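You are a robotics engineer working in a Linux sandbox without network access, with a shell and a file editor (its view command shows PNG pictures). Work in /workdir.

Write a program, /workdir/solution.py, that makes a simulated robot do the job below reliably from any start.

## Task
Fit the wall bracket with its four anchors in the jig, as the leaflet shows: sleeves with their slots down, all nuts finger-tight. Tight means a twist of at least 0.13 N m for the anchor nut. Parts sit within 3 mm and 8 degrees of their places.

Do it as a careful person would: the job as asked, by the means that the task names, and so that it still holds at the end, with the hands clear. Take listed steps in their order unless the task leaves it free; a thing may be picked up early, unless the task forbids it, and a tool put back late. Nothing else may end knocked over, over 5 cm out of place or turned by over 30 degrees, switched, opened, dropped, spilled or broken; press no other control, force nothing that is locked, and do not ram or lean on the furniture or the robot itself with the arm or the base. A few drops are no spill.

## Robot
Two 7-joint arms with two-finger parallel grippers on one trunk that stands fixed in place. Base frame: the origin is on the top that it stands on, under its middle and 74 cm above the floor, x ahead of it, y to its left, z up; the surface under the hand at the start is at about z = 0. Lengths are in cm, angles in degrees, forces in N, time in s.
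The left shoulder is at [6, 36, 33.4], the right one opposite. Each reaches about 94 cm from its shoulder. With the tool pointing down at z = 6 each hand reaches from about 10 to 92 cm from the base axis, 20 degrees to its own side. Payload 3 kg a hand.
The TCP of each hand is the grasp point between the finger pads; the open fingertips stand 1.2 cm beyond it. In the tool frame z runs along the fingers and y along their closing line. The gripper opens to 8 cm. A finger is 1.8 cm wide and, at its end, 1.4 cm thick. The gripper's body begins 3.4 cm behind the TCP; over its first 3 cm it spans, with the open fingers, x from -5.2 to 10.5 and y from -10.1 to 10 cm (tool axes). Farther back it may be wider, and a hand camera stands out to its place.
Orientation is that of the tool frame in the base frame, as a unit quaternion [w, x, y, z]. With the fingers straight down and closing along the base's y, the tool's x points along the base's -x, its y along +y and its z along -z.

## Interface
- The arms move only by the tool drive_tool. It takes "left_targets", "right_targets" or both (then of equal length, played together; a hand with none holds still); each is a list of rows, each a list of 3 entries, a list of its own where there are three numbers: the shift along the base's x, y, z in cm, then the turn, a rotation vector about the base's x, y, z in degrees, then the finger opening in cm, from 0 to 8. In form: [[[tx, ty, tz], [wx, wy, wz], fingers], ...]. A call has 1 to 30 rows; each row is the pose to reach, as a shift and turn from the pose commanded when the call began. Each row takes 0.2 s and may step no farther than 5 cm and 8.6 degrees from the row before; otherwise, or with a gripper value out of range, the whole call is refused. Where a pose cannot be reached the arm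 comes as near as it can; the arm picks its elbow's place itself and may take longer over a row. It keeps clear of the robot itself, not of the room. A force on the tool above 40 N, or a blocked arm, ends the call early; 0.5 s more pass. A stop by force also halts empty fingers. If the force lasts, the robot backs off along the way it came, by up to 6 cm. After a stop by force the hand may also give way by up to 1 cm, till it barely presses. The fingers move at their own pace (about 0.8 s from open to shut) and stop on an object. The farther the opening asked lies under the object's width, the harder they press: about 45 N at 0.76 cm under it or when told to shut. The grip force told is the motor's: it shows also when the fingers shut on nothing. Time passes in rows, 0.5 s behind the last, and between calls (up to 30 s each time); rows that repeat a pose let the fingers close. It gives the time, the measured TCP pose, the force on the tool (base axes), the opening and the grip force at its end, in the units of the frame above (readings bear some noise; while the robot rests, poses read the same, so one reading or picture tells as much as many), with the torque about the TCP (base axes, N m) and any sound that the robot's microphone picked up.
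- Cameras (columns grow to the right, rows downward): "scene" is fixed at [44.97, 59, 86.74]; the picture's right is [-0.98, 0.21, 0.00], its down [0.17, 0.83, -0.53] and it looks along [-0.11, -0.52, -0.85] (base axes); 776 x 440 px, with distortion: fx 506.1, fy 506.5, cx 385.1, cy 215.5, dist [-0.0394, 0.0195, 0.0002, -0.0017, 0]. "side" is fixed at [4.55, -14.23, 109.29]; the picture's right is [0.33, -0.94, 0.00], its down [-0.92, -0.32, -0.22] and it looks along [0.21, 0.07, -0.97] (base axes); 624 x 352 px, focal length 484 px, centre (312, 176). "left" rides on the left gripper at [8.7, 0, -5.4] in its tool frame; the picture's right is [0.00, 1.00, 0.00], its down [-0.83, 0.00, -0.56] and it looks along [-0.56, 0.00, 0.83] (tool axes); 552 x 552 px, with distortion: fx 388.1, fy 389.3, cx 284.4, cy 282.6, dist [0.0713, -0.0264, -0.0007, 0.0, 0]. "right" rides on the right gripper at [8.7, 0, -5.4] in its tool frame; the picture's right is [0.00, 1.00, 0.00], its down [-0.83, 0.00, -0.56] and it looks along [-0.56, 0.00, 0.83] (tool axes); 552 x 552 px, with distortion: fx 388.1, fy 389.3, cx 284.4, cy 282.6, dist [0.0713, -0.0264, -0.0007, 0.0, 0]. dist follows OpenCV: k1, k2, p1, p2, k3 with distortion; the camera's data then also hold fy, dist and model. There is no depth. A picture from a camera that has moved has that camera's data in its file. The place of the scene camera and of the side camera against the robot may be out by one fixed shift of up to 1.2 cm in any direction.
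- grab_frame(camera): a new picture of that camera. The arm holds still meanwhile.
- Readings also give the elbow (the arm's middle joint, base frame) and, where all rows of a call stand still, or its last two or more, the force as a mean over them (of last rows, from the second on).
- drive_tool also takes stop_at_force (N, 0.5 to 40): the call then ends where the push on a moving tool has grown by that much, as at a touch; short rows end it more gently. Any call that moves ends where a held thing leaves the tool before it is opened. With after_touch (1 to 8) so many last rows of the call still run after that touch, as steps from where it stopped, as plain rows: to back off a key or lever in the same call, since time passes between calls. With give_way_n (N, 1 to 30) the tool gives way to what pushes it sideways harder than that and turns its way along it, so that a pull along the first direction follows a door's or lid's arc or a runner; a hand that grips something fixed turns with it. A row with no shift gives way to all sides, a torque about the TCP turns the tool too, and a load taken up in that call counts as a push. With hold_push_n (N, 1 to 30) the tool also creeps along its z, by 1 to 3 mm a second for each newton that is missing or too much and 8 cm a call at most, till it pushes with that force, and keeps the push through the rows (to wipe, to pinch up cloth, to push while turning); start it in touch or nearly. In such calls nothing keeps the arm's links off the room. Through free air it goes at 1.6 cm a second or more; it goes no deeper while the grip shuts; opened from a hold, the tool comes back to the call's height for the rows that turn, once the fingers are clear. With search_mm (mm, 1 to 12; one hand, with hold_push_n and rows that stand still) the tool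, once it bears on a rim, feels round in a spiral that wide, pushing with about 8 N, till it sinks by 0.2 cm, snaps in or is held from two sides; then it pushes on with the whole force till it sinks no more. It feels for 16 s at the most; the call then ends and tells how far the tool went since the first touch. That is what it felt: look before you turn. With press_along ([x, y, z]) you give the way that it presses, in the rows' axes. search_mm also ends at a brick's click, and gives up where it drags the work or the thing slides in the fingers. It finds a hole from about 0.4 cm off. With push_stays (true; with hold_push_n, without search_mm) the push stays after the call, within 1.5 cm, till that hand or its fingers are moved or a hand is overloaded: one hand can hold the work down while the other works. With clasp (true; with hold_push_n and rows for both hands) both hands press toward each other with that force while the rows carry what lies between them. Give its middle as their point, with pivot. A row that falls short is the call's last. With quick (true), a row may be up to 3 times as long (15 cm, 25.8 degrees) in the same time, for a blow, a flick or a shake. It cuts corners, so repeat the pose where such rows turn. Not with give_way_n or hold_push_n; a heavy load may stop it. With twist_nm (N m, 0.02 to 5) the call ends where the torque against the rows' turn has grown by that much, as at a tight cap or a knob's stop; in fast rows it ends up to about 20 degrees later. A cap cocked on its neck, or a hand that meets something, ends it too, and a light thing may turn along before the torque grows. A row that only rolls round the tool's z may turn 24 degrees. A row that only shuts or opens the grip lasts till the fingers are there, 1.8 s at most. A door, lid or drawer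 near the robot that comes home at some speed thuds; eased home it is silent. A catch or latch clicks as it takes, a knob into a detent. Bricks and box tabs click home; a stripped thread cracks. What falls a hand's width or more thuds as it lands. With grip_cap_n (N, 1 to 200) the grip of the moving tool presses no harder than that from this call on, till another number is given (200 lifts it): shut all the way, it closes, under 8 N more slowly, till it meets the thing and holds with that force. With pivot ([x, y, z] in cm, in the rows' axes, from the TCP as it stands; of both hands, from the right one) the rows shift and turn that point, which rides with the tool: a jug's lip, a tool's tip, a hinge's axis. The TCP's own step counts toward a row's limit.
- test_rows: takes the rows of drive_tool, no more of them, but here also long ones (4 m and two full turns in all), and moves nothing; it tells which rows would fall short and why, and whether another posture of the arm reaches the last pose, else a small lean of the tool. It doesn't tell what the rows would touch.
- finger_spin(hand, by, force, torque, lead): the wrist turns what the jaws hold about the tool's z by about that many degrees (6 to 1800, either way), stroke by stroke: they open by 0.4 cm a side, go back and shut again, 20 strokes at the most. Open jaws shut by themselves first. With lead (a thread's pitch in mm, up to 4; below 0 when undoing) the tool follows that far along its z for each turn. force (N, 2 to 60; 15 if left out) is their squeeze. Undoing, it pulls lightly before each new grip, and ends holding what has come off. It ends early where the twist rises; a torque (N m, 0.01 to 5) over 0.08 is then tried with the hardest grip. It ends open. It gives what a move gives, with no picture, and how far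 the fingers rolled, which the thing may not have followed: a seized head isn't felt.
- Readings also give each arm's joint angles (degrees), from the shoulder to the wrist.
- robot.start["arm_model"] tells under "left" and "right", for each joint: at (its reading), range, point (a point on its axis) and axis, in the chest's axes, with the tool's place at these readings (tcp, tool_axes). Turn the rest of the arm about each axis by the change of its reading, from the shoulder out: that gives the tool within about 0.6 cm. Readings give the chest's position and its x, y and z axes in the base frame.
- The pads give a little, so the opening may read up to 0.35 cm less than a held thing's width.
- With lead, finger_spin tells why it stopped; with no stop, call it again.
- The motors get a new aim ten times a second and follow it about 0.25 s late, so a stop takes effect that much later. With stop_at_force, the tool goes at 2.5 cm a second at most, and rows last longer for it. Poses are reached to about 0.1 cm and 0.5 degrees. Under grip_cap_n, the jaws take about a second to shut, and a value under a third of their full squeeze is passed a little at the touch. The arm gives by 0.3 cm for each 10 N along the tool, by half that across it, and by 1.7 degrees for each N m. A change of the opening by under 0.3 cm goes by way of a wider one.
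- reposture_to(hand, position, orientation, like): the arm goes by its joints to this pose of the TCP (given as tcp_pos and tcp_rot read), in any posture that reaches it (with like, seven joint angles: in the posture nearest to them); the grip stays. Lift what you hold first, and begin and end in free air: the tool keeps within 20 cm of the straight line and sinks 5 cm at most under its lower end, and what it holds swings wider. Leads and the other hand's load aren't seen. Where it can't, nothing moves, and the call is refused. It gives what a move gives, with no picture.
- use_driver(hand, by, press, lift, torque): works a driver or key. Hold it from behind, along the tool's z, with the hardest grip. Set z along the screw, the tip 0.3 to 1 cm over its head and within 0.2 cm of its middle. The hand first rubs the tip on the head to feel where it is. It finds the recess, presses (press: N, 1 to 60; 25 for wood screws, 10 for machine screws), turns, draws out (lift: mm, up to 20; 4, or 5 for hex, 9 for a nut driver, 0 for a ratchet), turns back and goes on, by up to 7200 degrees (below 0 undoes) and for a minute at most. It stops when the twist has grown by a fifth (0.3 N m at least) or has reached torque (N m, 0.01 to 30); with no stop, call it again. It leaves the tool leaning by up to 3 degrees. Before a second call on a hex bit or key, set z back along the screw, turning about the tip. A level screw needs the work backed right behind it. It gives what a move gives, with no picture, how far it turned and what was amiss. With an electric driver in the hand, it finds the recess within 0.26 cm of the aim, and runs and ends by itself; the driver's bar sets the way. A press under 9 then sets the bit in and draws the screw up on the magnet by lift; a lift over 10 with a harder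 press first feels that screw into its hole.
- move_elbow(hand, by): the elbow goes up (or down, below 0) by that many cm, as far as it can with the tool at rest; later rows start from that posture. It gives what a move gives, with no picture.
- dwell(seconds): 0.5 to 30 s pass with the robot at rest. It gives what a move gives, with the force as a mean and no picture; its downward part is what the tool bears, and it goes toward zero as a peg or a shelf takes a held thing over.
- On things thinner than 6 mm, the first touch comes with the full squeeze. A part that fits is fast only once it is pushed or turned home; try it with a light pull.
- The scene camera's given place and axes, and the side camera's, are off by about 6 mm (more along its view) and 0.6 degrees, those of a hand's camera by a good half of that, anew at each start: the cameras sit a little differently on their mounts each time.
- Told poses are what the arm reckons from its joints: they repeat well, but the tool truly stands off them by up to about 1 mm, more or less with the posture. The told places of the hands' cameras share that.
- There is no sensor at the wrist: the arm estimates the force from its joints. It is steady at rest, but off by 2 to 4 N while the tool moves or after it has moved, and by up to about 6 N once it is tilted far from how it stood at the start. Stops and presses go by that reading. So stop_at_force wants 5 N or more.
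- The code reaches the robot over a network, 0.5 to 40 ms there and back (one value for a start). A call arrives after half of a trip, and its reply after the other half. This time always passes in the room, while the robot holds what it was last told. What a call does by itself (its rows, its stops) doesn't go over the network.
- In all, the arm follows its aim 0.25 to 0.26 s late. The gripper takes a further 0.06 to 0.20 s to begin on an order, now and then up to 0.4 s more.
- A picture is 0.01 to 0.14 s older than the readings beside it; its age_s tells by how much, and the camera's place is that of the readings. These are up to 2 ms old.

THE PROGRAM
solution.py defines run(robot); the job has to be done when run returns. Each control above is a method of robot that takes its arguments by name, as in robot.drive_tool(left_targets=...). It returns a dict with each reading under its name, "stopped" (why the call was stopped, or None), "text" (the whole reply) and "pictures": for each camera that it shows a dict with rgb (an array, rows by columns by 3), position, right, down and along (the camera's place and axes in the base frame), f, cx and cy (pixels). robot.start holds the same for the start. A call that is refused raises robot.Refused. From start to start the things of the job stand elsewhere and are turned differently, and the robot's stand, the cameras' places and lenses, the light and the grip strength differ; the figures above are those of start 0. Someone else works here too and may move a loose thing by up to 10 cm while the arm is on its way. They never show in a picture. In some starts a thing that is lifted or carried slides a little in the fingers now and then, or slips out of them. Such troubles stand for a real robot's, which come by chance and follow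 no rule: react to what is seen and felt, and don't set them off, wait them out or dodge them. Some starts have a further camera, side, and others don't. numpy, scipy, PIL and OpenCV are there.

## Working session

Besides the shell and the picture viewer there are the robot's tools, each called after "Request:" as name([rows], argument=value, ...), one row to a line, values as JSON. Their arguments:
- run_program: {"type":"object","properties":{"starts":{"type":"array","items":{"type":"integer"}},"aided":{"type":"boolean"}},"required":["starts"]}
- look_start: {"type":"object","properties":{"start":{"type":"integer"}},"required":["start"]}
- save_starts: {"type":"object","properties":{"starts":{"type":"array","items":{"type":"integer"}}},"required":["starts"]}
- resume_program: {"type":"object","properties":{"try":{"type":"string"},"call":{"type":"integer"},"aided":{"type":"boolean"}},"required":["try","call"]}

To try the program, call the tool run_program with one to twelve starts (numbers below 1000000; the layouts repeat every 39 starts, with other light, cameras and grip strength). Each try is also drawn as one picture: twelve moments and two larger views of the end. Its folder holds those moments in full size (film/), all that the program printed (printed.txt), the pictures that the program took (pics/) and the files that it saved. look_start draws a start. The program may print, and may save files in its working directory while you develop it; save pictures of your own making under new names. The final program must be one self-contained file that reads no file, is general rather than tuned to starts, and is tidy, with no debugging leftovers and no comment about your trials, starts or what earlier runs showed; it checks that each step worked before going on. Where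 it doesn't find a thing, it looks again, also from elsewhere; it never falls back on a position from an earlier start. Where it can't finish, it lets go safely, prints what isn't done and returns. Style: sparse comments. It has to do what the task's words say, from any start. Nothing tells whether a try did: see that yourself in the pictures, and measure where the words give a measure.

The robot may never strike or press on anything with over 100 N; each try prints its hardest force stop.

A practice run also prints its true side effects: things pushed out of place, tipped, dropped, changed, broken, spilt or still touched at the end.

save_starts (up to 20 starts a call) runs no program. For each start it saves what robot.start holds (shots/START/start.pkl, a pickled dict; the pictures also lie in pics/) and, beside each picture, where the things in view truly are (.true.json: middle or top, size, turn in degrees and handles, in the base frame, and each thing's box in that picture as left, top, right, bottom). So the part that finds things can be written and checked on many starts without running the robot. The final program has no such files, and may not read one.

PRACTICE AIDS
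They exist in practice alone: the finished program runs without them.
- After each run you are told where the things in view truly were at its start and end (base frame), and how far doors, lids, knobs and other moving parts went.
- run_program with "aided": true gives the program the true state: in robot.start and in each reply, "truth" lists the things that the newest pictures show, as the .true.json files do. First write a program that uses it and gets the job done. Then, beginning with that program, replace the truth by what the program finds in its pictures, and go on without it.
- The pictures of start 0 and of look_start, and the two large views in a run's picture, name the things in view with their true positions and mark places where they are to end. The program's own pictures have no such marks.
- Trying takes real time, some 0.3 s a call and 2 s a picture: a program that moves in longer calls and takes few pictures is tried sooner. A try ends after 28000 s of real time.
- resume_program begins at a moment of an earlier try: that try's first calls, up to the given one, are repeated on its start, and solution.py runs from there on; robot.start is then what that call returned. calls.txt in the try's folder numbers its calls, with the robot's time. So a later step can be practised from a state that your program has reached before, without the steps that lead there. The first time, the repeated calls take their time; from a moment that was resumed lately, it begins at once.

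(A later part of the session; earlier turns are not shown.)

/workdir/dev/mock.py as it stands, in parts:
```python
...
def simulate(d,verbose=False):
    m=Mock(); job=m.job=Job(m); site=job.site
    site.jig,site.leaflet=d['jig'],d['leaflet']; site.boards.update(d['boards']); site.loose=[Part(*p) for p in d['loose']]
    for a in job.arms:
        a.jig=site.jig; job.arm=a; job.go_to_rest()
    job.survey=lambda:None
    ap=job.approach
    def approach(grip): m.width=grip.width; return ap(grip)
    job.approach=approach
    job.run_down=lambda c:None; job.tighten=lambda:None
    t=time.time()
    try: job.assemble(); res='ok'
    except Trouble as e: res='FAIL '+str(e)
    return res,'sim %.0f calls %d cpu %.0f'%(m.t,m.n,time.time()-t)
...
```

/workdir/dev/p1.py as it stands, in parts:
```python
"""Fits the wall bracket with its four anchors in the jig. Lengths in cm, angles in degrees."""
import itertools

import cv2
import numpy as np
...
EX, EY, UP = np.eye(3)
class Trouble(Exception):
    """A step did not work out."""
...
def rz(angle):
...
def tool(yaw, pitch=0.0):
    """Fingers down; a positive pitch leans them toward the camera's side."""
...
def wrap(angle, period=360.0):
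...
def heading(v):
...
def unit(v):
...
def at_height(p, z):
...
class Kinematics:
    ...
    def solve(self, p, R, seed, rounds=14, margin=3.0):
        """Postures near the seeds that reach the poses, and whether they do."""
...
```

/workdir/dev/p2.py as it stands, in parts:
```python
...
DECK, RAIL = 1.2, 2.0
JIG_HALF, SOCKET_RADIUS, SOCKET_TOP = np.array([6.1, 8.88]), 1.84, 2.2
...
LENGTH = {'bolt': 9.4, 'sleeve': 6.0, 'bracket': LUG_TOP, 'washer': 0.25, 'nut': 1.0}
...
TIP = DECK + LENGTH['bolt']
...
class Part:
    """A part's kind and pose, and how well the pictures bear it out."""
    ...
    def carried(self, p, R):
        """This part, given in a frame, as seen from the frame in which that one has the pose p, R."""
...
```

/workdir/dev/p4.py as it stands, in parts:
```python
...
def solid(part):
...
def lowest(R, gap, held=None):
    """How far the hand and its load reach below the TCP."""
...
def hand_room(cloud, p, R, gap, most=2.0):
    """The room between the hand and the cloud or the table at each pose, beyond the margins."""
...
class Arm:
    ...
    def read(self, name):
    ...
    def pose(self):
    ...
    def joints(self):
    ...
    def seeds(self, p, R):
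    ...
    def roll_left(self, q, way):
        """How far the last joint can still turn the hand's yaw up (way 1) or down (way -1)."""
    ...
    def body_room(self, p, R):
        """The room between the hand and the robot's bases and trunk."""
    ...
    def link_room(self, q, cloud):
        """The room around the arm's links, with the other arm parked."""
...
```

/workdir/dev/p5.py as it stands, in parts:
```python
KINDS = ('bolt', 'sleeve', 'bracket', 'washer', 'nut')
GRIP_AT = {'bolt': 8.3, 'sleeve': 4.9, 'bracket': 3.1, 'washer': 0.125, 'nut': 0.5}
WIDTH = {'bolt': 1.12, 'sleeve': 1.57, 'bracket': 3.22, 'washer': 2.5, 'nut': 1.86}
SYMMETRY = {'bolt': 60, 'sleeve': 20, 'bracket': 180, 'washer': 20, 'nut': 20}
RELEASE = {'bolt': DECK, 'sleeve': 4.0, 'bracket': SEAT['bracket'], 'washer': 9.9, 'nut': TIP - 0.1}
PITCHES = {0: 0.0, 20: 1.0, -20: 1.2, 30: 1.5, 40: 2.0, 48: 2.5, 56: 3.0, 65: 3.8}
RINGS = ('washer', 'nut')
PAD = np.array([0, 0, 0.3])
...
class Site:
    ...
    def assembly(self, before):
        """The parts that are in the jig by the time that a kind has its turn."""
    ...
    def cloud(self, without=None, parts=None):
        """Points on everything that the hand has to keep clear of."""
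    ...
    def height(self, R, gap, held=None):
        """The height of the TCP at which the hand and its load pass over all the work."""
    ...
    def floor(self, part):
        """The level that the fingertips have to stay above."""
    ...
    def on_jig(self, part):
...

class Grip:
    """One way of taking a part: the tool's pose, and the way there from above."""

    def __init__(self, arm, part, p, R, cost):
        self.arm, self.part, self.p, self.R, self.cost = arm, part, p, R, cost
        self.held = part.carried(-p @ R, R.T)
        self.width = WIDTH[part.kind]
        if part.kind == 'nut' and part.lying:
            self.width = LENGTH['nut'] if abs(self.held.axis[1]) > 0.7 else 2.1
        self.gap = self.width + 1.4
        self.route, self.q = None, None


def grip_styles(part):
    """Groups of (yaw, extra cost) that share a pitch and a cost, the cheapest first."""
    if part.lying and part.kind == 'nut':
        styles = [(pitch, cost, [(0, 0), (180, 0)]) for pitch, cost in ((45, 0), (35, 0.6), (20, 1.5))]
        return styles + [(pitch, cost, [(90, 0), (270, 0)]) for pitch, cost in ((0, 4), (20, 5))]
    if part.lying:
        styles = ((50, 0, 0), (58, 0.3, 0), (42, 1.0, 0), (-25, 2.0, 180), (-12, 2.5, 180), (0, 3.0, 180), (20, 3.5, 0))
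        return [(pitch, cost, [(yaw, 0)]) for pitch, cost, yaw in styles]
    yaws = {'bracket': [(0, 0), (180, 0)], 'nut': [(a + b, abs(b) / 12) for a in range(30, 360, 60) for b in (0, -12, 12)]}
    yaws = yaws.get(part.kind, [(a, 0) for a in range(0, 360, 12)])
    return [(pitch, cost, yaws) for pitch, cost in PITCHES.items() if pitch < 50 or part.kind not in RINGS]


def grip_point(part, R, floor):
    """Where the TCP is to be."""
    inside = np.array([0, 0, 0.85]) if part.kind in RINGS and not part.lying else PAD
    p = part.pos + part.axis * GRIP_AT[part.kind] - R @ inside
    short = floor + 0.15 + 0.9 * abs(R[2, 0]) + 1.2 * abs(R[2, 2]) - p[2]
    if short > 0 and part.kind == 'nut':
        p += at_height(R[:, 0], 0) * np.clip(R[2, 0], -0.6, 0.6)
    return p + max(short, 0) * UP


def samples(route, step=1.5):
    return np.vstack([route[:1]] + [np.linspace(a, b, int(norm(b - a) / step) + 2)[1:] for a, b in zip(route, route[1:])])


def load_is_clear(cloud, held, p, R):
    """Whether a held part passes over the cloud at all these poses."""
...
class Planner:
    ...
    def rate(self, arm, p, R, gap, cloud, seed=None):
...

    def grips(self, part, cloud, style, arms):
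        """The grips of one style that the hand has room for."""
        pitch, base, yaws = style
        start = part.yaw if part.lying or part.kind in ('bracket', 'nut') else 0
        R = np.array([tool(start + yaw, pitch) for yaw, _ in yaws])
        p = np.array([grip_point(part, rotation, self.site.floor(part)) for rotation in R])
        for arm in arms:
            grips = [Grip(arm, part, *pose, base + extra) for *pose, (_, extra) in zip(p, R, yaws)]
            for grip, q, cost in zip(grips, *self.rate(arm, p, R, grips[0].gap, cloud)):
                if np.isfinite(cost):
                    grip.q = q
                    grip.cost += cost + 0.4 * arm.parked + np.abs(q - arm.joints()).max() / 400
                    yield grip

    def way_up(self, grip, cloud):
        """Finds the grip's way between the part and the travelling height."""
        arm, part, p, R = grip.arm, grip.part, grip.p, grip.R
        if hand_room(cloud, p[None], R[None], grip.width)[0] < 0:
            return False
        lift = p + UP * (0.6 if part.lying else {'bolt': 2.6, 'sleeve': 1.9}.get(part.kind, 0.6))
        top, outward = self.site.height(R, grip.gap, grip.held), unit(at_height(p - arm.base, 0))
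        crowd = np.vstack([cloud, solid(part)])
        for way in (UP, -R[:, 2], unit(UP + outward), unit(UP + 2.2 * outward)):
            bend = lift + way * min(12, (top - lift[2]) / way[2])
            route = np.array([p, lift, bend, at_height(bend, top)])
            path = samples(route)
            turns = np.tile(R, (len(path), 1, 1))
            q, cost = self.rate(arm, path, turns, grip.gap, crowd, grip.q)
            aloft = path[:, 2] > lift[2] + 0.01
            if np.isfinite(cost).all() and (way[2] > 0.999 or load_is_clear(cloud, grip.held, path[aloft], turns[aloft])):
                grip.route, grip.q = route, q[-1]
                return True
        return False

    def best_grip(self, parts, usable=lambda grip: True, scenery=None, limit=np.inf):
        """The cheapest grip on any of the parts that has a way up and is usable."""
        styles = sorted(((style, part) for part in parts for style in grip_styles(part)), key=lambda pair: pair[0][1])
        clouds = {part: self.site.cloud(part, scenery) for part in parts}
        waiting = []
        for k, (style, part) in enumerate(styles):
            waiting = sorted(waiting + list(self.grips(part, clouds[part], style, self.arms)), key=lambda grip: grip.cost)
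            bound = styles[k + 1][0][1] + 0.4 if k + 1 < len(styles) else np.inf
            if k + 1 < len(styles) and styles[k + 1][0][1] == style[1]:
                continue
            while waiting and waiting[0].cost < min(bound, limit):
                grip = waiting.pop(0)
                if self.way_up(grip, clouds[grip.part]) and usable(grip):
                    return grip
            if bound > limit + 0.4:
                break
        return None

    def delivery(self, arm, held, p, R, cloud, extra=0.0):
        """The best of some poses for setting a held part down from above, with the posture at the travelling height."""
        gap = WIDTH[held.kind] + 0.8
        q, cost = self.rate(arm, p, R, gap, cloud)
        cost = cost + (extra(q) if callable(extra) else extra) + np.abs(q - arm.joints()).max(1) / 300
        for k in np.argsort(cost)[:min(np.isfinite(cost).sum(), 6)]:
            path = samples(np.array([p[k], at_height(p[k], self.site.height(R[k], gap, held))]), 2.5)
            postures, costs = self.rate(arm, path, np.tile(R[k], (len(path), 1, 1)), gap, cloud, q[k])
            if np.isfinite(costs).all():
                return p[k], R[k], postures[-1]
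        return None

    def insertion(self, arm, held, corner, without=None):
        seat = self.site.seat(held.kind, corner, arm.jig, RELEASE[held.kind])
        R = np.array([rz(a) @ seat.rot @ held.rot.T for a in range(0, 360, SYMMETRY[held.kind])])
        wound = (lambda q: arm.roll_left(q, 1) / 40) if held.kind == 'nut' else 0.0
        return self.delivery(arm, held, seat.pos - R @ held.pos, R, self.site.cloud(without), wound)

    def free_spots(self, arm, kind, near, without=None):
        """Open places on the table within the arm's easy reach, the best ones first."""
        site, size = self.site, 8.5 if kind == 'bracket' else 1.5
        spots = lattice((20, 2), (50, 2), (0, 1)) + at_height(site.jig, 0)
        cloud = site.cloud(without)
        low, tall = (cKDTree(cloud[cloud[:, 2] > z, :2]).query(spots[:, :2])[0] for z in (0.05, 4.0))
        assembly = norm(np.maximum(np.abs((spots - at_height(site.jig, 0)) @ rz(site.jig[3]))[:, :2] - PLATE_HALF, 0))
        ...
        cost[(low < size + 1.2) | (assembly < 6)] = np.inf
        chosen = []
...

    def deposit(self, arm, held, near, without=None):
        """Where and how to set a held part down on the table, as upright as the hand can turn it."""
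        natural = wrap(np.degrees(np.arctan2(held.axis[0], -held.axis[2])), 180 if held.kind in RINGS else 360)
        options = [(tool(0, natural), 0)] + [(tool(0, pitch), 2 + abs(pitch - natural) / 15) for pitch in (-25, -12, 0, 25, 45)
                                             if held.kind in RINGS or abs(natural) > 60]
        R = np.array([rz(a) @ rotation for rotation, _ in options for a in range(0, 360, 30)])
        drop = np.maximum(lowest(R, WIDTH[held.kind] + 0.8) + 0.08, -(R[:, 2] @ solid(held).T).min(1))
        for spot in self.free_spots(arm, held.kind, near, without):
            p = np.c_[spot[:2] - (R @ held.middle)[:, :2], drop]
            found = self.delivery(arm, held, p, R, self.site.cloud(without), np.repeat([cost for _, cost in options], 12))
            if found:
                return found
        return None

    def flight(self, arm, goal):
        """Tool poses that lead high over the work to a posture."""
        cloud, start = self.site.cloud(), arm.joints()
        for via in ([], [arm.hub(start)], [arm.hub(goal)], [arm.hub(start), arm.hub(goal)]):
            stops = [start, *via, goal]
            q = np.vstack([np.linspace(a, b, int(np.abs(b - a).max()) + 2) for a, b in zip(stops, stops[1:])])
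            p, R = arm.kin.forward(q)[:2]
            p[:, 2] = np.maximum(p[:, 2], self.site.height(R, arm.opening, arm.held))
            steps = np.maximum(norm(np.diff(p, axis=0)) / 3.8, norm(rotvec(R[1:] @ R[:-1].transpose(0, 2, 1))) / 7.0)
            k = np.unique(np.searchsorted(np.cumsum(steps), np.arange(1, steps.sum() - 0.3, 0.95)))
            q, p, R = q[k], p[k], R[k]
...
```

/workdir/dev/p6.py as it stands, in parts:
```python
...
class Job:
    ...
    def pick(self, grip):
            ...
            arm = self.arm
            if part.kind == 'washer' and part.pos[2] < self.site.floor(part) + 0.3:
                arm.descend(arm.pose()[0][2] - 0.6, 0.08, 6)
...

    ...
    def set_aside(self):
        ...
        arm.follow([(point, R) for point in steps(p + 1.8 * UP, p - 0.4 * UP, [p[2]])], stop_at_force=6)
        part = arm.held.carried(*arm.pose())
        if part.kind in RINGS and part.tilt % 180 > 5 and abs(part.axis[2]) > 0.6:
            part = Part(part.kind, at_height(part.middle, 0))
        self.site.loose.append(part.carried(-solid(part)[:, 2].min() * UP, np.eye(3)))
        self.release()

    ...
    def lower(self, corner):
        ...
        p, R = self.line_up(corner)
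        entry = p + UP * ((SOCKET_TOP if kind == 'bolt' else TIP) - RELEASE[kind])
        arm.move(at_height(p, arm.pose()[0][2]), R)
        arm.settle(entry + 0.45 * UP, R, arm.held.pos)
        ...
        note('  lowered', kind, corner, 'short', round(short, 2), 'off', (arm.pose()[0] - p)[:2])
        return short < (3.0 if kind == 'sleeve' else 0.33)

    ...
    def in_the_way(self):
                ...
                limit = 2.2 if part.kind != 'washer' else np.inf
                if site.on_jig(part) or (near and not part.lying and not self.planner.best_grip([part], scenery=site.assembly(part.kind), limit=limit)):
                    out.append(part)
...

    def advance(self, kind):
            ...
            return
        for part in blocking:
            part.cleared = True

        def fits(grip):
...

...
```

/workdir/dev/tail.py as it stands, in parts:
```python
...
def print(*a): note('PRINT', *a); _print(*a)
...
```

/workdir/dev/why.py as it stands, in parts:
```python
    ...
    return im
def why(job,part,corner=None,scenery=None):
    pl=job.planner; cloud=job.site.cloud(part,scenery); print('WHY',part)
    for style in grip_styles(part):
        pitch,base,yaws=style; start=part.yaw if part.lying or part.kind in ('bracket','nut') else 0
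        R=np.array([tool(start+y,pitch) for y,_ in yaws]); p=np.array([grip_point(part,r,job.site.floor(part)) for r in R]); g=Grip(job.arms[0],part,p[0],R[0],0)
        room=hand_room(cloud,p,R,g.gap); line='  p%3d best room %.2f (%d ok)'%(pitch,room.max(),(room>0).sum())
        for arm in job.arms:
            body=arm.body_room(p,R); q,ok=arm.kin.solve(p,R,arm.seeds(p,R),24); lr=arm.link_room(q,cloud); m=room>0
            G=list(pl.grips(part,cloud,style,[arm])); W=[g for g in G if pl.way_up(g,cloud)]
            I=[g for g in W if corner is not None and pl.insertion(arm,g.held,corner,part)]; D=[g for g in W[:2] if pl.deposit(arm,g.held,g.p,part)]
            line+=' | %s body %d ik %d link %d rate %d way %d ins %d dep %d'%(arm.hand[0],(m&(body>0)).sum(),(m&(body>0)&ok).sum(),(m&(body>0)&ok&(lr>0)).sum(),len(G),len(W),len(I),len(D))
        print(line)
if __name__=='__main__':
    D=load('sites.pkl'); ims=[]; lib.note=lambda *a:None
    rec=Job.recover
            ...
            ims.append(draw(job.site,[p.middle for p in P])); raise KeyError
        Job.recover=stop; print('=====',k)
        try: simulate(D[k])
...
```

View /tmp/w.png

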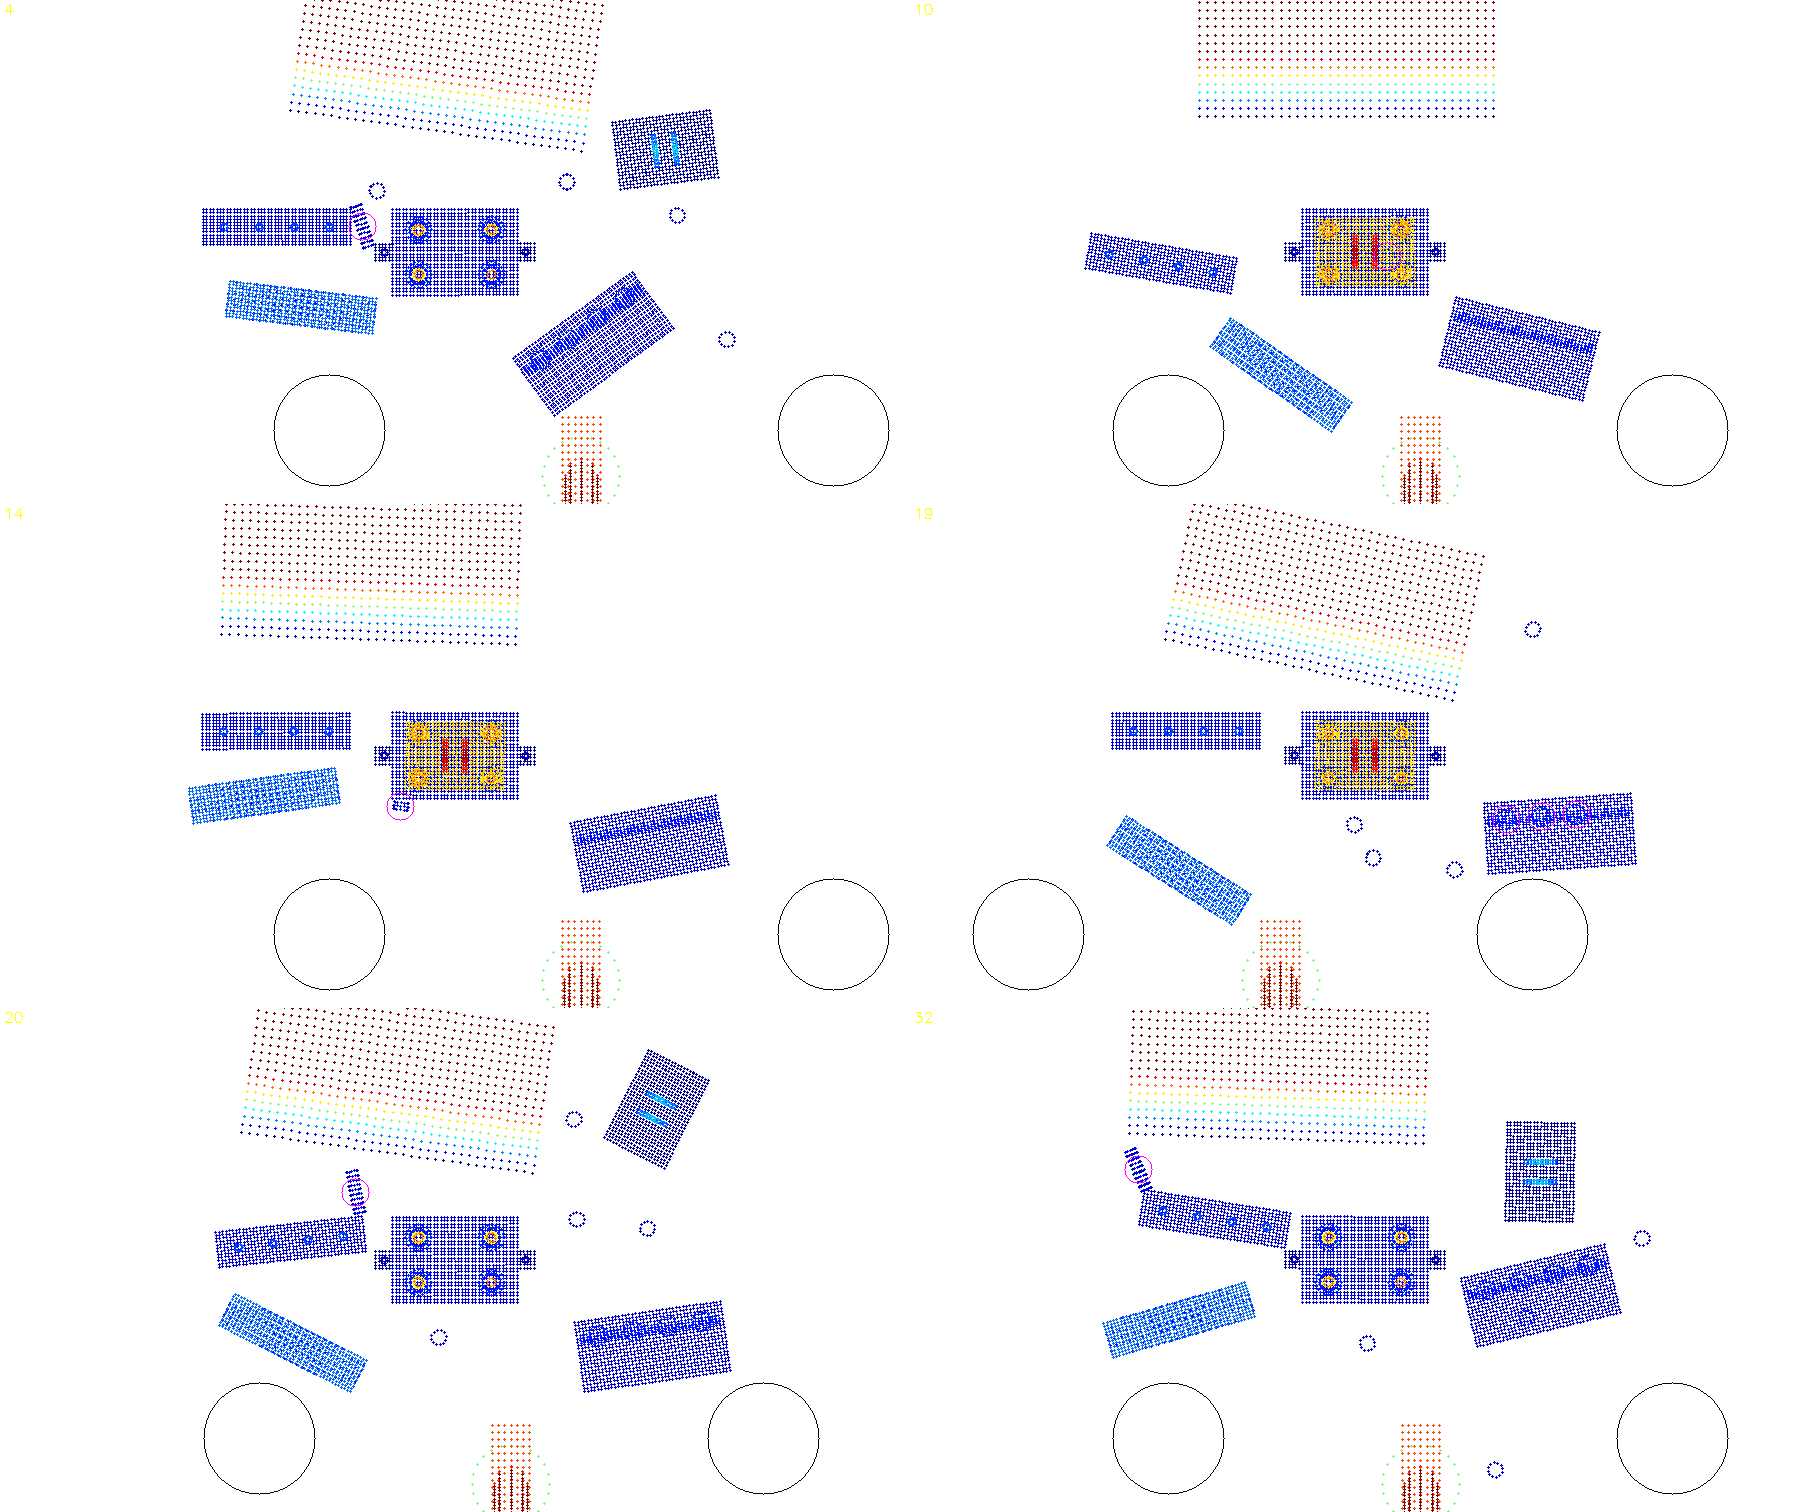

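```bash
cd /workdir/dev; python3 - <<'EOF'
s=open('p5.py').read()
a=s.index("class Grip:"); b=s.index("def samples(")
s=s[:a]+'''class Grip:
    """One way of taking a part: the tool's pose, and the way there from above."""

    def __init__(self, arm, part, p, R, style, q, cost):
        self.arm, self.part, self.p, self.R, self.q, self.cost = arm, part, p, R, q, cost
        self.held = part.carried(-p @ R, R.T)
        self.width, self.gap, self.pinch = style.width, style.width + style.slack, style.pinch
        self.route = None


# Yaws come with costs of their own. Shift moves the grip along the level, lift upward; a pinch has the fingertips on the floor.
Style = namedtuple('Style', 'cost pitch yaws width slack shift lift pinch', defaults=(1.4, 0.0, 0.0, False))


def grip_styles(part, floor):
    width, both = WIDTH[part.kind], [(0, 0), (180, 0)]
    across = [(90, 0), (270, 0)]
    if part.lying and part.kind == 'nut':
        styles = [Style(cost + abs(shift), pitch, both, 2.1, shift=shift)
                  for pitch, cost in ((45, 0), (30, 0.5), (0, 1.5)) for shift in (0, -0.6, 0.6)]
        styles += [Style(5 + lift, 0, across, LENGTH['nut'], lift=lift) for lift in (0, DECK)]
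    elif part.lying:
        leans = ((50, 0, 0), (42, 0, 0.7), (-25, 180, 2.0), (-12, 180, 2.5), (0, 180, 3.0), (0, 0, 4.0), (25, 0, 4.0), (25, 180, 4.0))
        styles = [Style(cost + 0.6 * down + 2 * lift, pitch, [(yaw, 0)], width, shift=down * (1 if yaw == 0 else -1), lift=lift)
                  for pitch, yaw, cost in leans for down in range(5) for lift in (0, 0.4)]
        styles += [Style(6 + lift, 0, across, LENGTH['sleeve'], lift=lift) for lift in (0, 0.4) if part.kind == 'sleeve']
    elif part.kind == 'nut':
        yaws = [(a, (0.3, 0.9, 0.6, 0, 0.6, 0.9)[a // 10 % 6]) for a in range(0, 360, 10)]
        styles = [Style(cost + 3 * abs(shift), pitch, yaws, width, shift=shift)
                  for pitch, cost in PITCHES.items() if pitch < 50 for shift in (0, -0.55, 0.55)]
    elif part.kind == 'washer':
        yaws = [(a, 0) for a in range(0, 360, 8)]
        styles = [Style(1.2 + abs(pitch) / 5, pitch, yaws, width, lift=part.pos[2] - floor, pinch=True) for pitch in (0, 8, -8)]
        styles += [Style(cost, pitch, yaws, width) for pitch, cost in PITCHES.items() if pitch < 50 and part.pos[2] > floor + 0.5]
    else:
        yaws = both if part.kind == 'bracket' else [(a, 0) for a in range(0, 360, 12)]
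        styles = [Style(cost, pitch, yaws, width) for pitch, cost in PITCHES.items() if abs(pitch) != 10 or part.kind == 'bracket']
    return styles + [style._replace(cost=style.cost + 1.2, slack=0.7) for style in styles]


def grip_point(part, R, style, floor):
    """Where the TCP is to be."""
    inside = np.array([0, 0, 0.85]) if part.kind in RINGS and not part.lying else PAD
    p = (part.middle if style.width > 5 else part.pos + part.axis * GRIP_AT[part.kind]) - R @ inside
    short = floor + style.lift + 0.15 + 0.9 * abs(R[2, 0]) + 1.2 * abs(R[2, 2]) - p[2]
    corner = np.clip(R[2, 0], -0.6, 0.6) * (short > 0 and part.kind == 'nut')
    return p + max(short, 0) * UP + unit(at_height(R[:, 0], 0)) * (style.shift + 0.7 * corner)


'''+s[b:]
a=s.index("    def grips(self"); b=s.index("    def way_up(")
s=s[:a]+'''    def grips(self, part, cloud, style):
        """The grips of one style that the hand has room for and an arm can reach."""
        start = part.yaw if part.lying or part.kind in ('bracket', 'nut') else 0
        R = np.array([tool(start + yaw, style.pitch) for yaw, _ in style.yaws])
        p = np.array([grip_point(part, rotation, style, self.site.floor(part)) for rotation in R])
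        roomy = np.nonzero(hand_room(cloud, p, R, style.width, 0.1) > 0)[0]
        for arm in self.arms if len(roomy) else ():
            for k, q, cost in zip(roomy, *self.rate(arm, p[roomy], R[roomy], style.width + style.slack, cloud)):
                if np.isfinite(cost):
                    cost += style.cost + style.yaws[k][1] + 0.4 * arm.parked + np.abs(q - arm.joints()).max() / 400
                    yield Grip(arm, part, p[k], R[k], style, q, cost)

'''+s[b:]
s=s.replace('''        if hand_room(cloud, p[None], R[None], grip.width)[0] < 0:
            return False
''','')
a=s.index("    def best_grip("); b=s.index("    def free_spots(")
s=s[:a]+'''    def best_grip(self, parts, usable=lambda grip: True, scenery=None, limit=np.inf):
        """The cheapest grip on any of the parts that has a way up and is usable."""
        styles = [(style, part) for part in parts for style in grip_styles(part, self.site.floor(part)) if style.cost < limit]
        styles.sort(key=lambda pair: pair[0].cost)
        clouds, waiting = {part: self.site.cloud(part, scenery) for part in parts}, []
        for (style, part), bound in zip(styles, [style.cost for style, _ in styles[1:]] + [limit]):
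            waiting = sorted(waiting + list(self.grips(part, clouds[part], style)), key=lambda grip: grip.cost)
            while waiting and waiting[0].cost < min(bound + 0.4 * (bound > style.cost), limit):
                grip = waiting.pop(0)
                if self.way_up(grip, clouds[grip.part]) and usable(grip):
                    return grip
        return None

    def deliveries(self, arm, held, p, R, cloud, extra):
        """Those poses at which a held part can be let go of, the best first, with the posture at the travelling height."""
        gap = max(WIDTH[held.kind], abs(held.axis[1]) * LENGTH[held.kind]) + 0.8
        q, cost = self.rate(arm, p, R, gap, cloud)
        cost = cost + extra + np.abs(q - arm.joints()).max(1) / 300
        if held.kind == 'nut' and p[0, 2] > TIP:
            cost += arm.roll_left(q, 1) / 40
        for k in np.argsort(cost)[:min(np.isfinite(cost).sum(), 8)]:
            path = samples(np.array([p[k], at_height(p[k], self.site.height(R[k], gap, held))]), 2.5)
            turns = np.tile(R[k], (len(path), 1, 1))
            postures, costs = self.rate(arm, path, turns, gap, cloud, q[k])
            if np.isfinite(costs).all() and (held.kind != 'bracket' or p[k, 2] > TIP or load_is_clear(cloud, held, path, turns)):
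                yield p[k], R[k], postures[-1]

    def insertion(self, arm, held, corner, without=None):
        """How a held part is brought into its place, or None."""
        seat = self.site.seat(held.kind, corner, arm.jig, RELEASE[held.kind])
        options = list(itertools.product((0, 1.5, 3.0) if held.kind == 'sleeve' else (0,), range(0, 360, SYMMETRY[held.kind])))
        R, higher = np.array([rz(a) @ seat.rot @ held.rot.T for _, a in options]), np.array(options)[:, 0]
        p = seat.pos - R @ held.pos + np.outer(higher, UP)
        return next(self.deliveries(arm, held, p, R, self.site.cloud(without), higher / 2), None)

'''+s[b:]
a=s.index("    def deposit("); b=s.index("    def flight(")
s=s[:a]+'''    def deposit(self, arm, held, near, without=None):
        """Where and how to set a held part down, as upright as the hand can turn it, so that it is easy to take again."""
        site, ring = self.site, held.kind in RINGS
        natural = wrap(np.degrees(np.arctan2(held.axis[0], -held.axis[2])), 180 if ring else 360)
        options = [(natural, 0)] + [(pitch, 2 + abs(pitch - natural) / 15) for pitch in (-25, -12, 0, 25, 45) if ring]
        if abs(held.axis[1]) > 0.7:
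            options = [(0, 0)]
        elif abs(natural) > 30 and not ring:
            options += [(wrap(natural + 90, 180), 3)]
        R = np.array([tool(yaw, pitch) for pitch, _ in options for yaw in range(0, 360, 30)])
        drop = np.maximum(lowest(R, WIDTH[held.kind] + 0.8) + 0.08, -(R[:, 2] @ solid(held).T).min(1))
        later = site.assembly(held.kind) + [part for part in site.loose if part is not without and KINDS.index(part.kind) > KINDS.index(held.kind)]
        fallback = None
        for spot in self.free_spots(arm, held.kind, near, without):
            p = np.c_[spot[:2] - (R @ held.middle)[:, :2], drop]
            for found in self.deliveries(arm, held, p, R, site.cloud(without), np.repeat([cost for _, cost in options], 12)):
                part, fallback = at_rest(held.carried(*found[:2])), fallback or found
                if self.best_grip([part], scenery=later, limit=1.4 + 1.2 * (part.kind == 'washer')):
                    return found
                if not part.lying:
                    break
        return fallback

'''+s[b:]
s=s.replace('''def samples(route''','''def at_rest(part):
    """How a part comes to rest that is let go of just over the table."""
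    if abs(part.axis[2]) > 0.55:
        return Part(part.kind, at_height(part.middle, 0), rz(heading(part.rot[:, 0])))
    return part.carried(-solid(part)[:, 2].min() * UP, np.eye(3))


def samples(route''')
s=s.replace("PITCHES = {0: 0.0, 20: 1.0, -20: 1.2,","PITCHES = {0: 0.0, 10: 0.7, -10: 0.7, 20: 1.0, -20: 1.2,")
open('p5.py','w').write(s)
s=open('p1.py').read()
s=s.replace("import itertools\n","import itertools\nfrom collections import namedtuple\n")
open('p1.py','w').write(s)
s=open('p6.py').read()
s=s.replace('''        part = arm.held.carried(*arm.pose())
        if part.kind in RINGS and part.tilt % 180 > 5 and abs(part.axis[2]) > 0.6:
            part = Part(part.kind, at_height(part.middle, 0))
        self.site.loose.append(part.carried(-solid(part)[:, 2].min() * UP, np.eye(3)))
''','''        self.site.loose.append(at_rest(arm.held.carried(*arm.pose())))
''')
s=s.replace("if part.kind == 'washer' and part.pos[2] < self.site.floor(part) + 0.3:","if grip.pinch:")
s=s.replace('''        for part in blocking:
            part.cleared = True
''','''        if any(site.on_jig(part) for part in blocking):
            raise Trouble('no hand can get at a part that lies on the jig')
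        for part in blocking:
            part.cleared = True
''')
s=s.replace("if site.on_jig(part) or (near and not part.lying and not","if site.on_jig(part) or (near and not")
s=s.replace("        entry = p + UP * ((SOCKET_TOP if kind == 'bolt' else TIP) - RELEASE[kind])\n","        entry = p + UP * ((SOCKET_TOP if kind == 'bolt' else TIP) + arm.jig[2] - (p + R @ arm.held.pos)[2])\n")
s=s.replace("return short < (3.0 if kind == 'sleeve' else 0.33)","return short < (entry[2] - p[2] - 2.5 if kind == 'sleeve' else 0.33)")
open('p6.py','w').write(s)
s=open('why.py').read()
a=s.index("def why("); b=s.index("if __name__")
s=s[:a]+'''def why(job,part,corner=None,scenery=None):
    pl=job.planner; cloud=job.site.cloud(part,scenery); print('WHY',part); fl=job.site.floor(part)
    for style in grip_styles(part,fl):
        start=part.yaw if part.lying or part.kind in ('bracket','nut') else 0
        R=np.array([tool(start+y,style.pitch) for y,_ in style.yaws]); p=np.array([grip_point(part,r,style,fl) for r in R])
        room=np.minimum(hand_room(cloud,p,R,style.width+style.slack),hand_room(cloud,p,R,style.width)); line='  %s best room %.2f (%d ok)'%(tuple(style._replace(yaws=style.yaws[0][0])),room.max(),(room>0).sum())
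        if room.max()<0: continue
        for arm in job.arms:
            body=arm.body_room(p,R); q,ok=arm.kin.solve(p,R,arm.seeds(p,R),24); lr=arm.link_room(q,cloud); m=room>0
            G=[g for g in pl.grips(part,cloud,style) if g.arm is arm]; W=[g for g in G if pl.way_up(g,cloud)]
            I=[g for g in W if corner is not None and pl.insertion(arm,g.held,corner,part)]; D=[g for g in W[:2] if pl.deposit(arm,g.held,g.p,part)]
            line+=' | %s body %d ik %d link %d rate %d way %d ins %d dep %d'%(arm.hand[0],(m&(body>0)).sum(),(m&(body>0)&ok).sum(),(m&(body>0)&ok&(lr>0)).sum(),len(G),len(W),len(I),len(D))
        print(line)
'''+s[b:]
open('why.py','w').write(s)
s=open('mock.py').read()
s=s.replace("job.survey=lambda:None","job.survey=lambda:None\n    if not os.environ.get('R'): job.recover=getattr(Job,'stop',lambda s:(_ for _ in ()).throw(KeyError)).__get__(job)")
s=s.replace("    except Trouble as e: res='FAIL '+str(e)","    except (Trouble,KeyError) as e: res='FAIL '+str(e)")
open('mock.py','w').write(s)
s=open('why.py').read(); s=s.replace("Job.recover=stop","Job.stop=stop"); open('why.py','w').write(s)
EOF
cat > mm.sh <<'EOF'
#!/bin/bash
L=("$@"); n=${#L[@]}; h=$(( (n+1)/2 ))
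(python3 mock.py ${L[@]:0:$h} > m1.txt 2>&1 &  python3 mock.py ${L[@]:$h} > m2.txt 2>&1; wait); cat m1.txt m2.txt | sed 's/cost \([0-9.]*\).*/c\1/; s/ s0\...>/>/' | grep -v "pitch 0 c[01]\|pitch -\?[12]0 c[01]" | cut -c1-150
EOF
chmod +x mm.sh; ./mm.sh 3 4 10 14 19 20 32 33 36 37
```

```text
===== 3
set aside nut [32.03  0.01  1.4 ] pitch 0
pick left <nut [30.92  6.28  0.66] y45 t17> yaw -125 pitch 0 c2.32
set aside nut [24.25  0.13  1.49] pitch -17
pick left <bolt [19.94 49.04  5.85] y0 t0> yaw 48 pitch 40 c2.94
pick left <bolt [20.72 44.15  5.88] y0 t0> yaw 24 pitch 40 c2.84
pick left <washer [16.55 -2.41  2.1 ] y0 t0> yaw -64 pitch 10 c2.06
pick right <washer [16.14  2.57  2.12] y0 t0> yaw -112 pitch -10 c2.93
   MOCK unreachable [ 25.14 -18.58   3.03] [ 42.47  11.03  -0.35 174.    -0.55  -6.88 119.  ]
   MOCK unreachable [ 25.14 -18.58   3.03] [ 42.47  11.03  -0.35 174.    -0.55  -6.88 119.  ]
   MOCK unreachable [ 25.14 -18.58   3.03] [ 42.47  11.03  -0.35 174.    -0.55  -6.88 119.  ]
   MOCK unreachable [ 24.57 -19.12   2.67] [ 42.51  12.11  -0.41 174.    -0.58  -8.58 119.  ]
   MOCK unreachable [ 23.99 -19.66   2.31] [ 42.54  13.29  -0.48 174.    -0.62 -10.36 119.  ]
   MOCK unreachable [ 23.41 -20.19   1.95] [ 42.58  14.56  -0.55 174.    -0.66 -12.23 119.  ]
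   MOCK unreachable [ 23.41 -20.19   1.7 ] [ 42.58  15.55  -0.54 174.    -0.65 -13.05 119.  ]
   MOCK unreachable [ 23.41 -20.19   1.56] [ 42.58  16.09  -0.54 174.    -0.64 -13.5  119.  ]
   MOCK unreachable [ 23.41 -20.19   1.42] [ 42.58  16.63  -0.53 174.    -0.64 -13.94 119.  ]
   MOCK unreachable [ 23.41 -20.19   1.35] [ 42.58  16.9   -0.53 174.    -0.64 -14.16 119.  ]
   MOCK unreachable [ 23.41 -20.19   1.35] [ 42.58  16.9   -0.53 174.    -0.64 -14.16 119.  ]
   MOCK unreachable [ 23.41 -20.19   1.35] [ 42.58  16.9   -0.53 174.    -0.64 -14.16 119.  ]
   MOCK unreachable [ 23.41 -20.19   1.95] [ 42.58  14.57  -0.55 174.    -0.66 -12.23 119.  ]
   MOCK unreachable [ 25.41 -18.33   3.19] [ 42.45  10.55  -0.31 174.    -0.53  -6.12 119.  ]
3 ok sim 484 calls 264 cpu 12
===== 4
set aside nut [41.96  2.06  1.37] pitch 0
set aside sleeve [43.96 36.06  5.2 ] pitch 0
set aside sleeve [43.96 36.06  5.2 ] pitch 0
set aside sleeve [43.96 36.06  5.2 ] pitch 0
set aside sleeve [43.96 36.06  5.2 ] pitch 0
set aside sleeve [43.96 36.06  5.2 ] pitch 0
set aside sleeve [43.96 36.06  5.2 ] pitch 0
set aside sleeve [43.96 36.06  5.2 ] pitch 0
set aside sleeve [43.96 36.06  5.2 ] pitch 0
set aside sleeve [43.96 36.06  5.2 ] pitch 0
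set aside sleeve [43.96 36.06  5.2 ] pitch 0
set aside sleeve [43.96 36.06  5.2 ] pitch 0
set aside sleeve [43.96 36.06  5.2 ] pitch 0
set aside sleeve [43.96 36.06  5.2 ] pitch 0
set aside sleeve [43.96 36.06  5.2 ] pitch 0
set aside sleeve [43.96 36.06  5.2 ] pitch 0
set aside sleeve [43.96 36.06  5.2 ] pitch 0
set aside sleeve [43.96 36.06  5.2 ] pitch 0
set aside sleeve [43.96 36.06  5.2 ] pitch 0
set aside sleeve [43.96 36.06  5.2 ] pitch 0
set aside sleeve [43.96 36.06  5.2 ] pitch 0
set aside sleeve [43.96 36.06  5.2 ] pitch 0
set aside sleeve [43.96 36.06  5.2 ] pitch 0
set aside sleeve [43.96 36.06  5.2 ] pitch 0
set aside sleeve [43.96 36.06  5.2 ] pitch 0
set aside sleeve [43.96 36.06  5.2 ] pitch 0
set aside sleeve [43.96 36.06  5.2 ] pitch 0
set aside sleeve [43.96 36.06  5.2 ] pitch 0
set aside sleeve [43.96 36.06  5.2 ] pitch 0
set aside sleeve [43.96 36.06  5.2 ] pitch 0
set aside sleeve [43.96 36.06  5.2 ] pitch 0
set aside sleeve [43.96 36.06  5.2 ] pitch 0
set aside sleeve [43.96 36.06  5.2 ] pitch 0
set aside sleeve [43.96 36.06  5.2 ] pitch 0
set aside sleeve [43.96 36.06  5.2 ] pitch 0
set aside sleeve [43.96 36.06  5.2 ] pitch 0
set aside sleeve [43.96 36.06  5.2 ] pitch 0
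set aside sleeve [43.96 36.06  5.2 ] pitch 0
set aside sleeve [43.96 36.06  5.2 ] pitch 0
set aside sleeve [43.96 36.06  5.2 ] pitch 0
set aside sleeve [43.96 36.06  5.2 ] pitch 0
set aside sleeve [43.96 36.06  5.2 ] pitch 0
set aside sleeve [43.96 36.06  5.2 ] pitch 0
set aside sleeve [43.96 36.06  5.2 ] pitch 0
set aside sleeve [43.96 36.06  5.2 ] pitch 0
set aside sleeve [43.96 36.06  5.2 ] pitch 0
set aside sleeve [43.96 36.06  5.2 ] pitch 0
set aside sleeve [43.96 36.06  5.2 ] pitch 0
set aside sleeve [43.96 36.06  5.2 ] pitch 0
set aside sleeve [43.96 36.06  5.2 ] pitch 0
set aside sleeve [43.96 36.06  5.2 ] pitch 0
set aside sleeve [43.96 36.06  5.2 ] pitch 0
set aside sleeve [43.96 36.06  5.2 ] pitch 0
set aside sleeve [43.96 36.06  5.2 ] pitch 0
set aside sleeve [43.96 36.06  5.2 ] pitch 0
set aside sleeve [43.96 36.06  5.2 ] pitch 0
set aside sleeve [43.96 36.06  5.2 ] pitch 0
set aside sleeve [43.96 36.06  5.2 ] pitch 0
set aside sleeve [43.96 36.06  5.2 ] pitch 0
set aside sleeve [43.96 36.06  5.2 ] pitch 0
set aside sleeve [43.96 36.06  5.2 ] pitch 0
set aside sleeve [43.96 36.06  5.2 ] pitch 0
set aside sleeve [43.96 36.06  5.2 ] pitch 0
set aside sleeve [43.96 36.06  5.2 ] pitch 0
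set aside sleeve [43.96 36.06  5.2 ] pitch 0
set aside sleeve [43.96 36.06  5.2 ] pitch 0
set aside sleeve [43.96 36.06  5.2 ] pitch 0
set aside sleeve [43.96 36.06  5.2 ] pitch 0
set aside sleeve [43.96 36.06  5.2 ] pitch 0
set aside sleeve [43.96 36.06  5.2 ] pitch 0
4 FAIL the work makes no headway sim 1111 calls 782 cpu 33
===== 10
set aside sleeve [ 30.01 -10.04   5.2 ] pitch 0
set aside nut [ 38.01 -20.04   1.39] pitch 0
set aside sleeve [46.01  9.96  5.2 ] pitch 0
pick right <nut [31.37  4.73  1.66] y19 t0> yaw -161 pitch 0 c2.3
set aside nut [ 48.01 -18.04   1.39] pitch 0
pick left <sleeve [37.38 41.5   0.79] y-8 t91> yaw -8 pitch 42 c1.27
10 ok sim 437 calls 264 cpu 7
===== 14
set aside sleeve [28.02  0.01  5.2 ] pitch 0
pick right <nut [24.81 25.74  0.88] y-7 t90> yaw -187 pitch 0 c2.59
set aside nut [29.78 -9.57  1.72] pitch -12
pick left <bolt [25.26 52.69  5.83] y-0 t0> yaw 36 pitch 20 c2.13
pick left <sleeve [17.78 55.57  3.  ] y-0 t0> yaw 60 pitch 30 c2.19
pick left <sleeve [17.19 46.59  2.97] y-0 t0> yaw 72 pitch 48 c3.12
pick left <washer [ 22.49 -11.76   2.05] y0 t0> yaw -256 pitch 10 c2.06
pick right <nut [30.02 -9.99  1.13] y-60 t102> yaw -240 pitch 30 c1.46
set aside nut [ 30.27 -10.41   1.44] pitch -12
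14 ok sim 493 calls 271 cpu 11
===== 19
set aside sleeve [28.04  9.94  5.2 ] pitch 0
pick right <nut [ 32.85 -14.87   1.61] y28 t0> yaw -202 pitch 0 c3.18
set aside nut [ 50.05 -36.06   1.44] pitch 0
pick right <washer [ 24.02 -47.2    2.06] y0 t0> yaw -72 pitch 20 c3.8
pick left <washer [ 23.68 -42.21   2.04] y0 t0> yaw -72 pitch -10 c3.89
pick left <washer [ 22.97 -32.23   2.07] y0 t0> yaw -112 pitch -20 c3.9
pick left <washer [ 23.33 -37.22   2.05] y0 t0> yaw -48 pitch 8 c5.14
set aside nut [20.07  1.98  1.65] pitch -20
set aside nut [20.07  1.98  1.67] pitch -20
19 ok sim 504 calls 278 cpu 30
===== 20
pick left <sleeve [41.7  22.18  0.81] y11 t90> yaw 11 pitch 0 c4.69
set aside sleeve [47.99 47.91  1.34] pitch 0
pick left <sleeve [47.99 46.01  0.8 ] y90 t90> yaw 90 pitch 42 c0.88
set aside nut [ 49.99 -12.04   1.55] pitch -20
20 ok sim 441 calls 249 cpu 12
===== 32
set aside sleeve [44.04 -6.    5.2 ] pitch 0
pick left <sleeve [23.09 48.75  2.92] y0 t0> yaw 36 pitch 30 c2.58
pick left <sleeve [44.88 40.4   0.85] y22 t89> yaw -158 pitch 0 c4.92
pick left <nut [ 23.78 -15.02   1.62] y48 t0> yaw 18 pitch 0 c2.0
pick left <nut [  2.   -10.62   0.55] y39 t0> yaw -51 pitch 30 c1.75
set aside nut [ 36.11 -10.04   1.59] pitch 30
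32 ok sim 400 calls 242 cpu 9
===== 33
set aside sleeve [24.02  5.98  5.2 ] pitch 0
pick left <sleeve [38.8  14.45  0.8 ] y0 t89> yaw 0 pitch 42 c2.96
pick right <washer [ 29.29 -44.66   2.14] y0 t0> yaw -240 pitch 0 c2.15
set aside nut [24.06  5.96  1.7 ] pitch -20
33 ok sim 447 calls 254 cpu 11
===== 36
set aside sleeve [37.95 15.92  5.2 ] pitch 0
pick left <nut [ 30.64 -11.72   1.42] y25 t4> yaw -5 pitch 0 c2.0
set aside nut [49.99 31.99  1.66] pitch -4
pick left <sleeve [35.81  8.8   0.82] y1 t90> yaw -179 pitch 25 c7.54
Trying again: there was no clear way
36 FAIL  sim 51 calls 27 cpu 2
===== 37
pick left <nut [29.96  0.37  1.61] y40 t0> yaw -50 pitch 0 c2.57
set aside nut [46.    9.98  1.44] pitch 0
pick left <sleeve [39.61 38.88  0.93] y98 t89> yaw -262 pitch 42 c1.28
37 ok sim 431 calls 243 cpu 8
```

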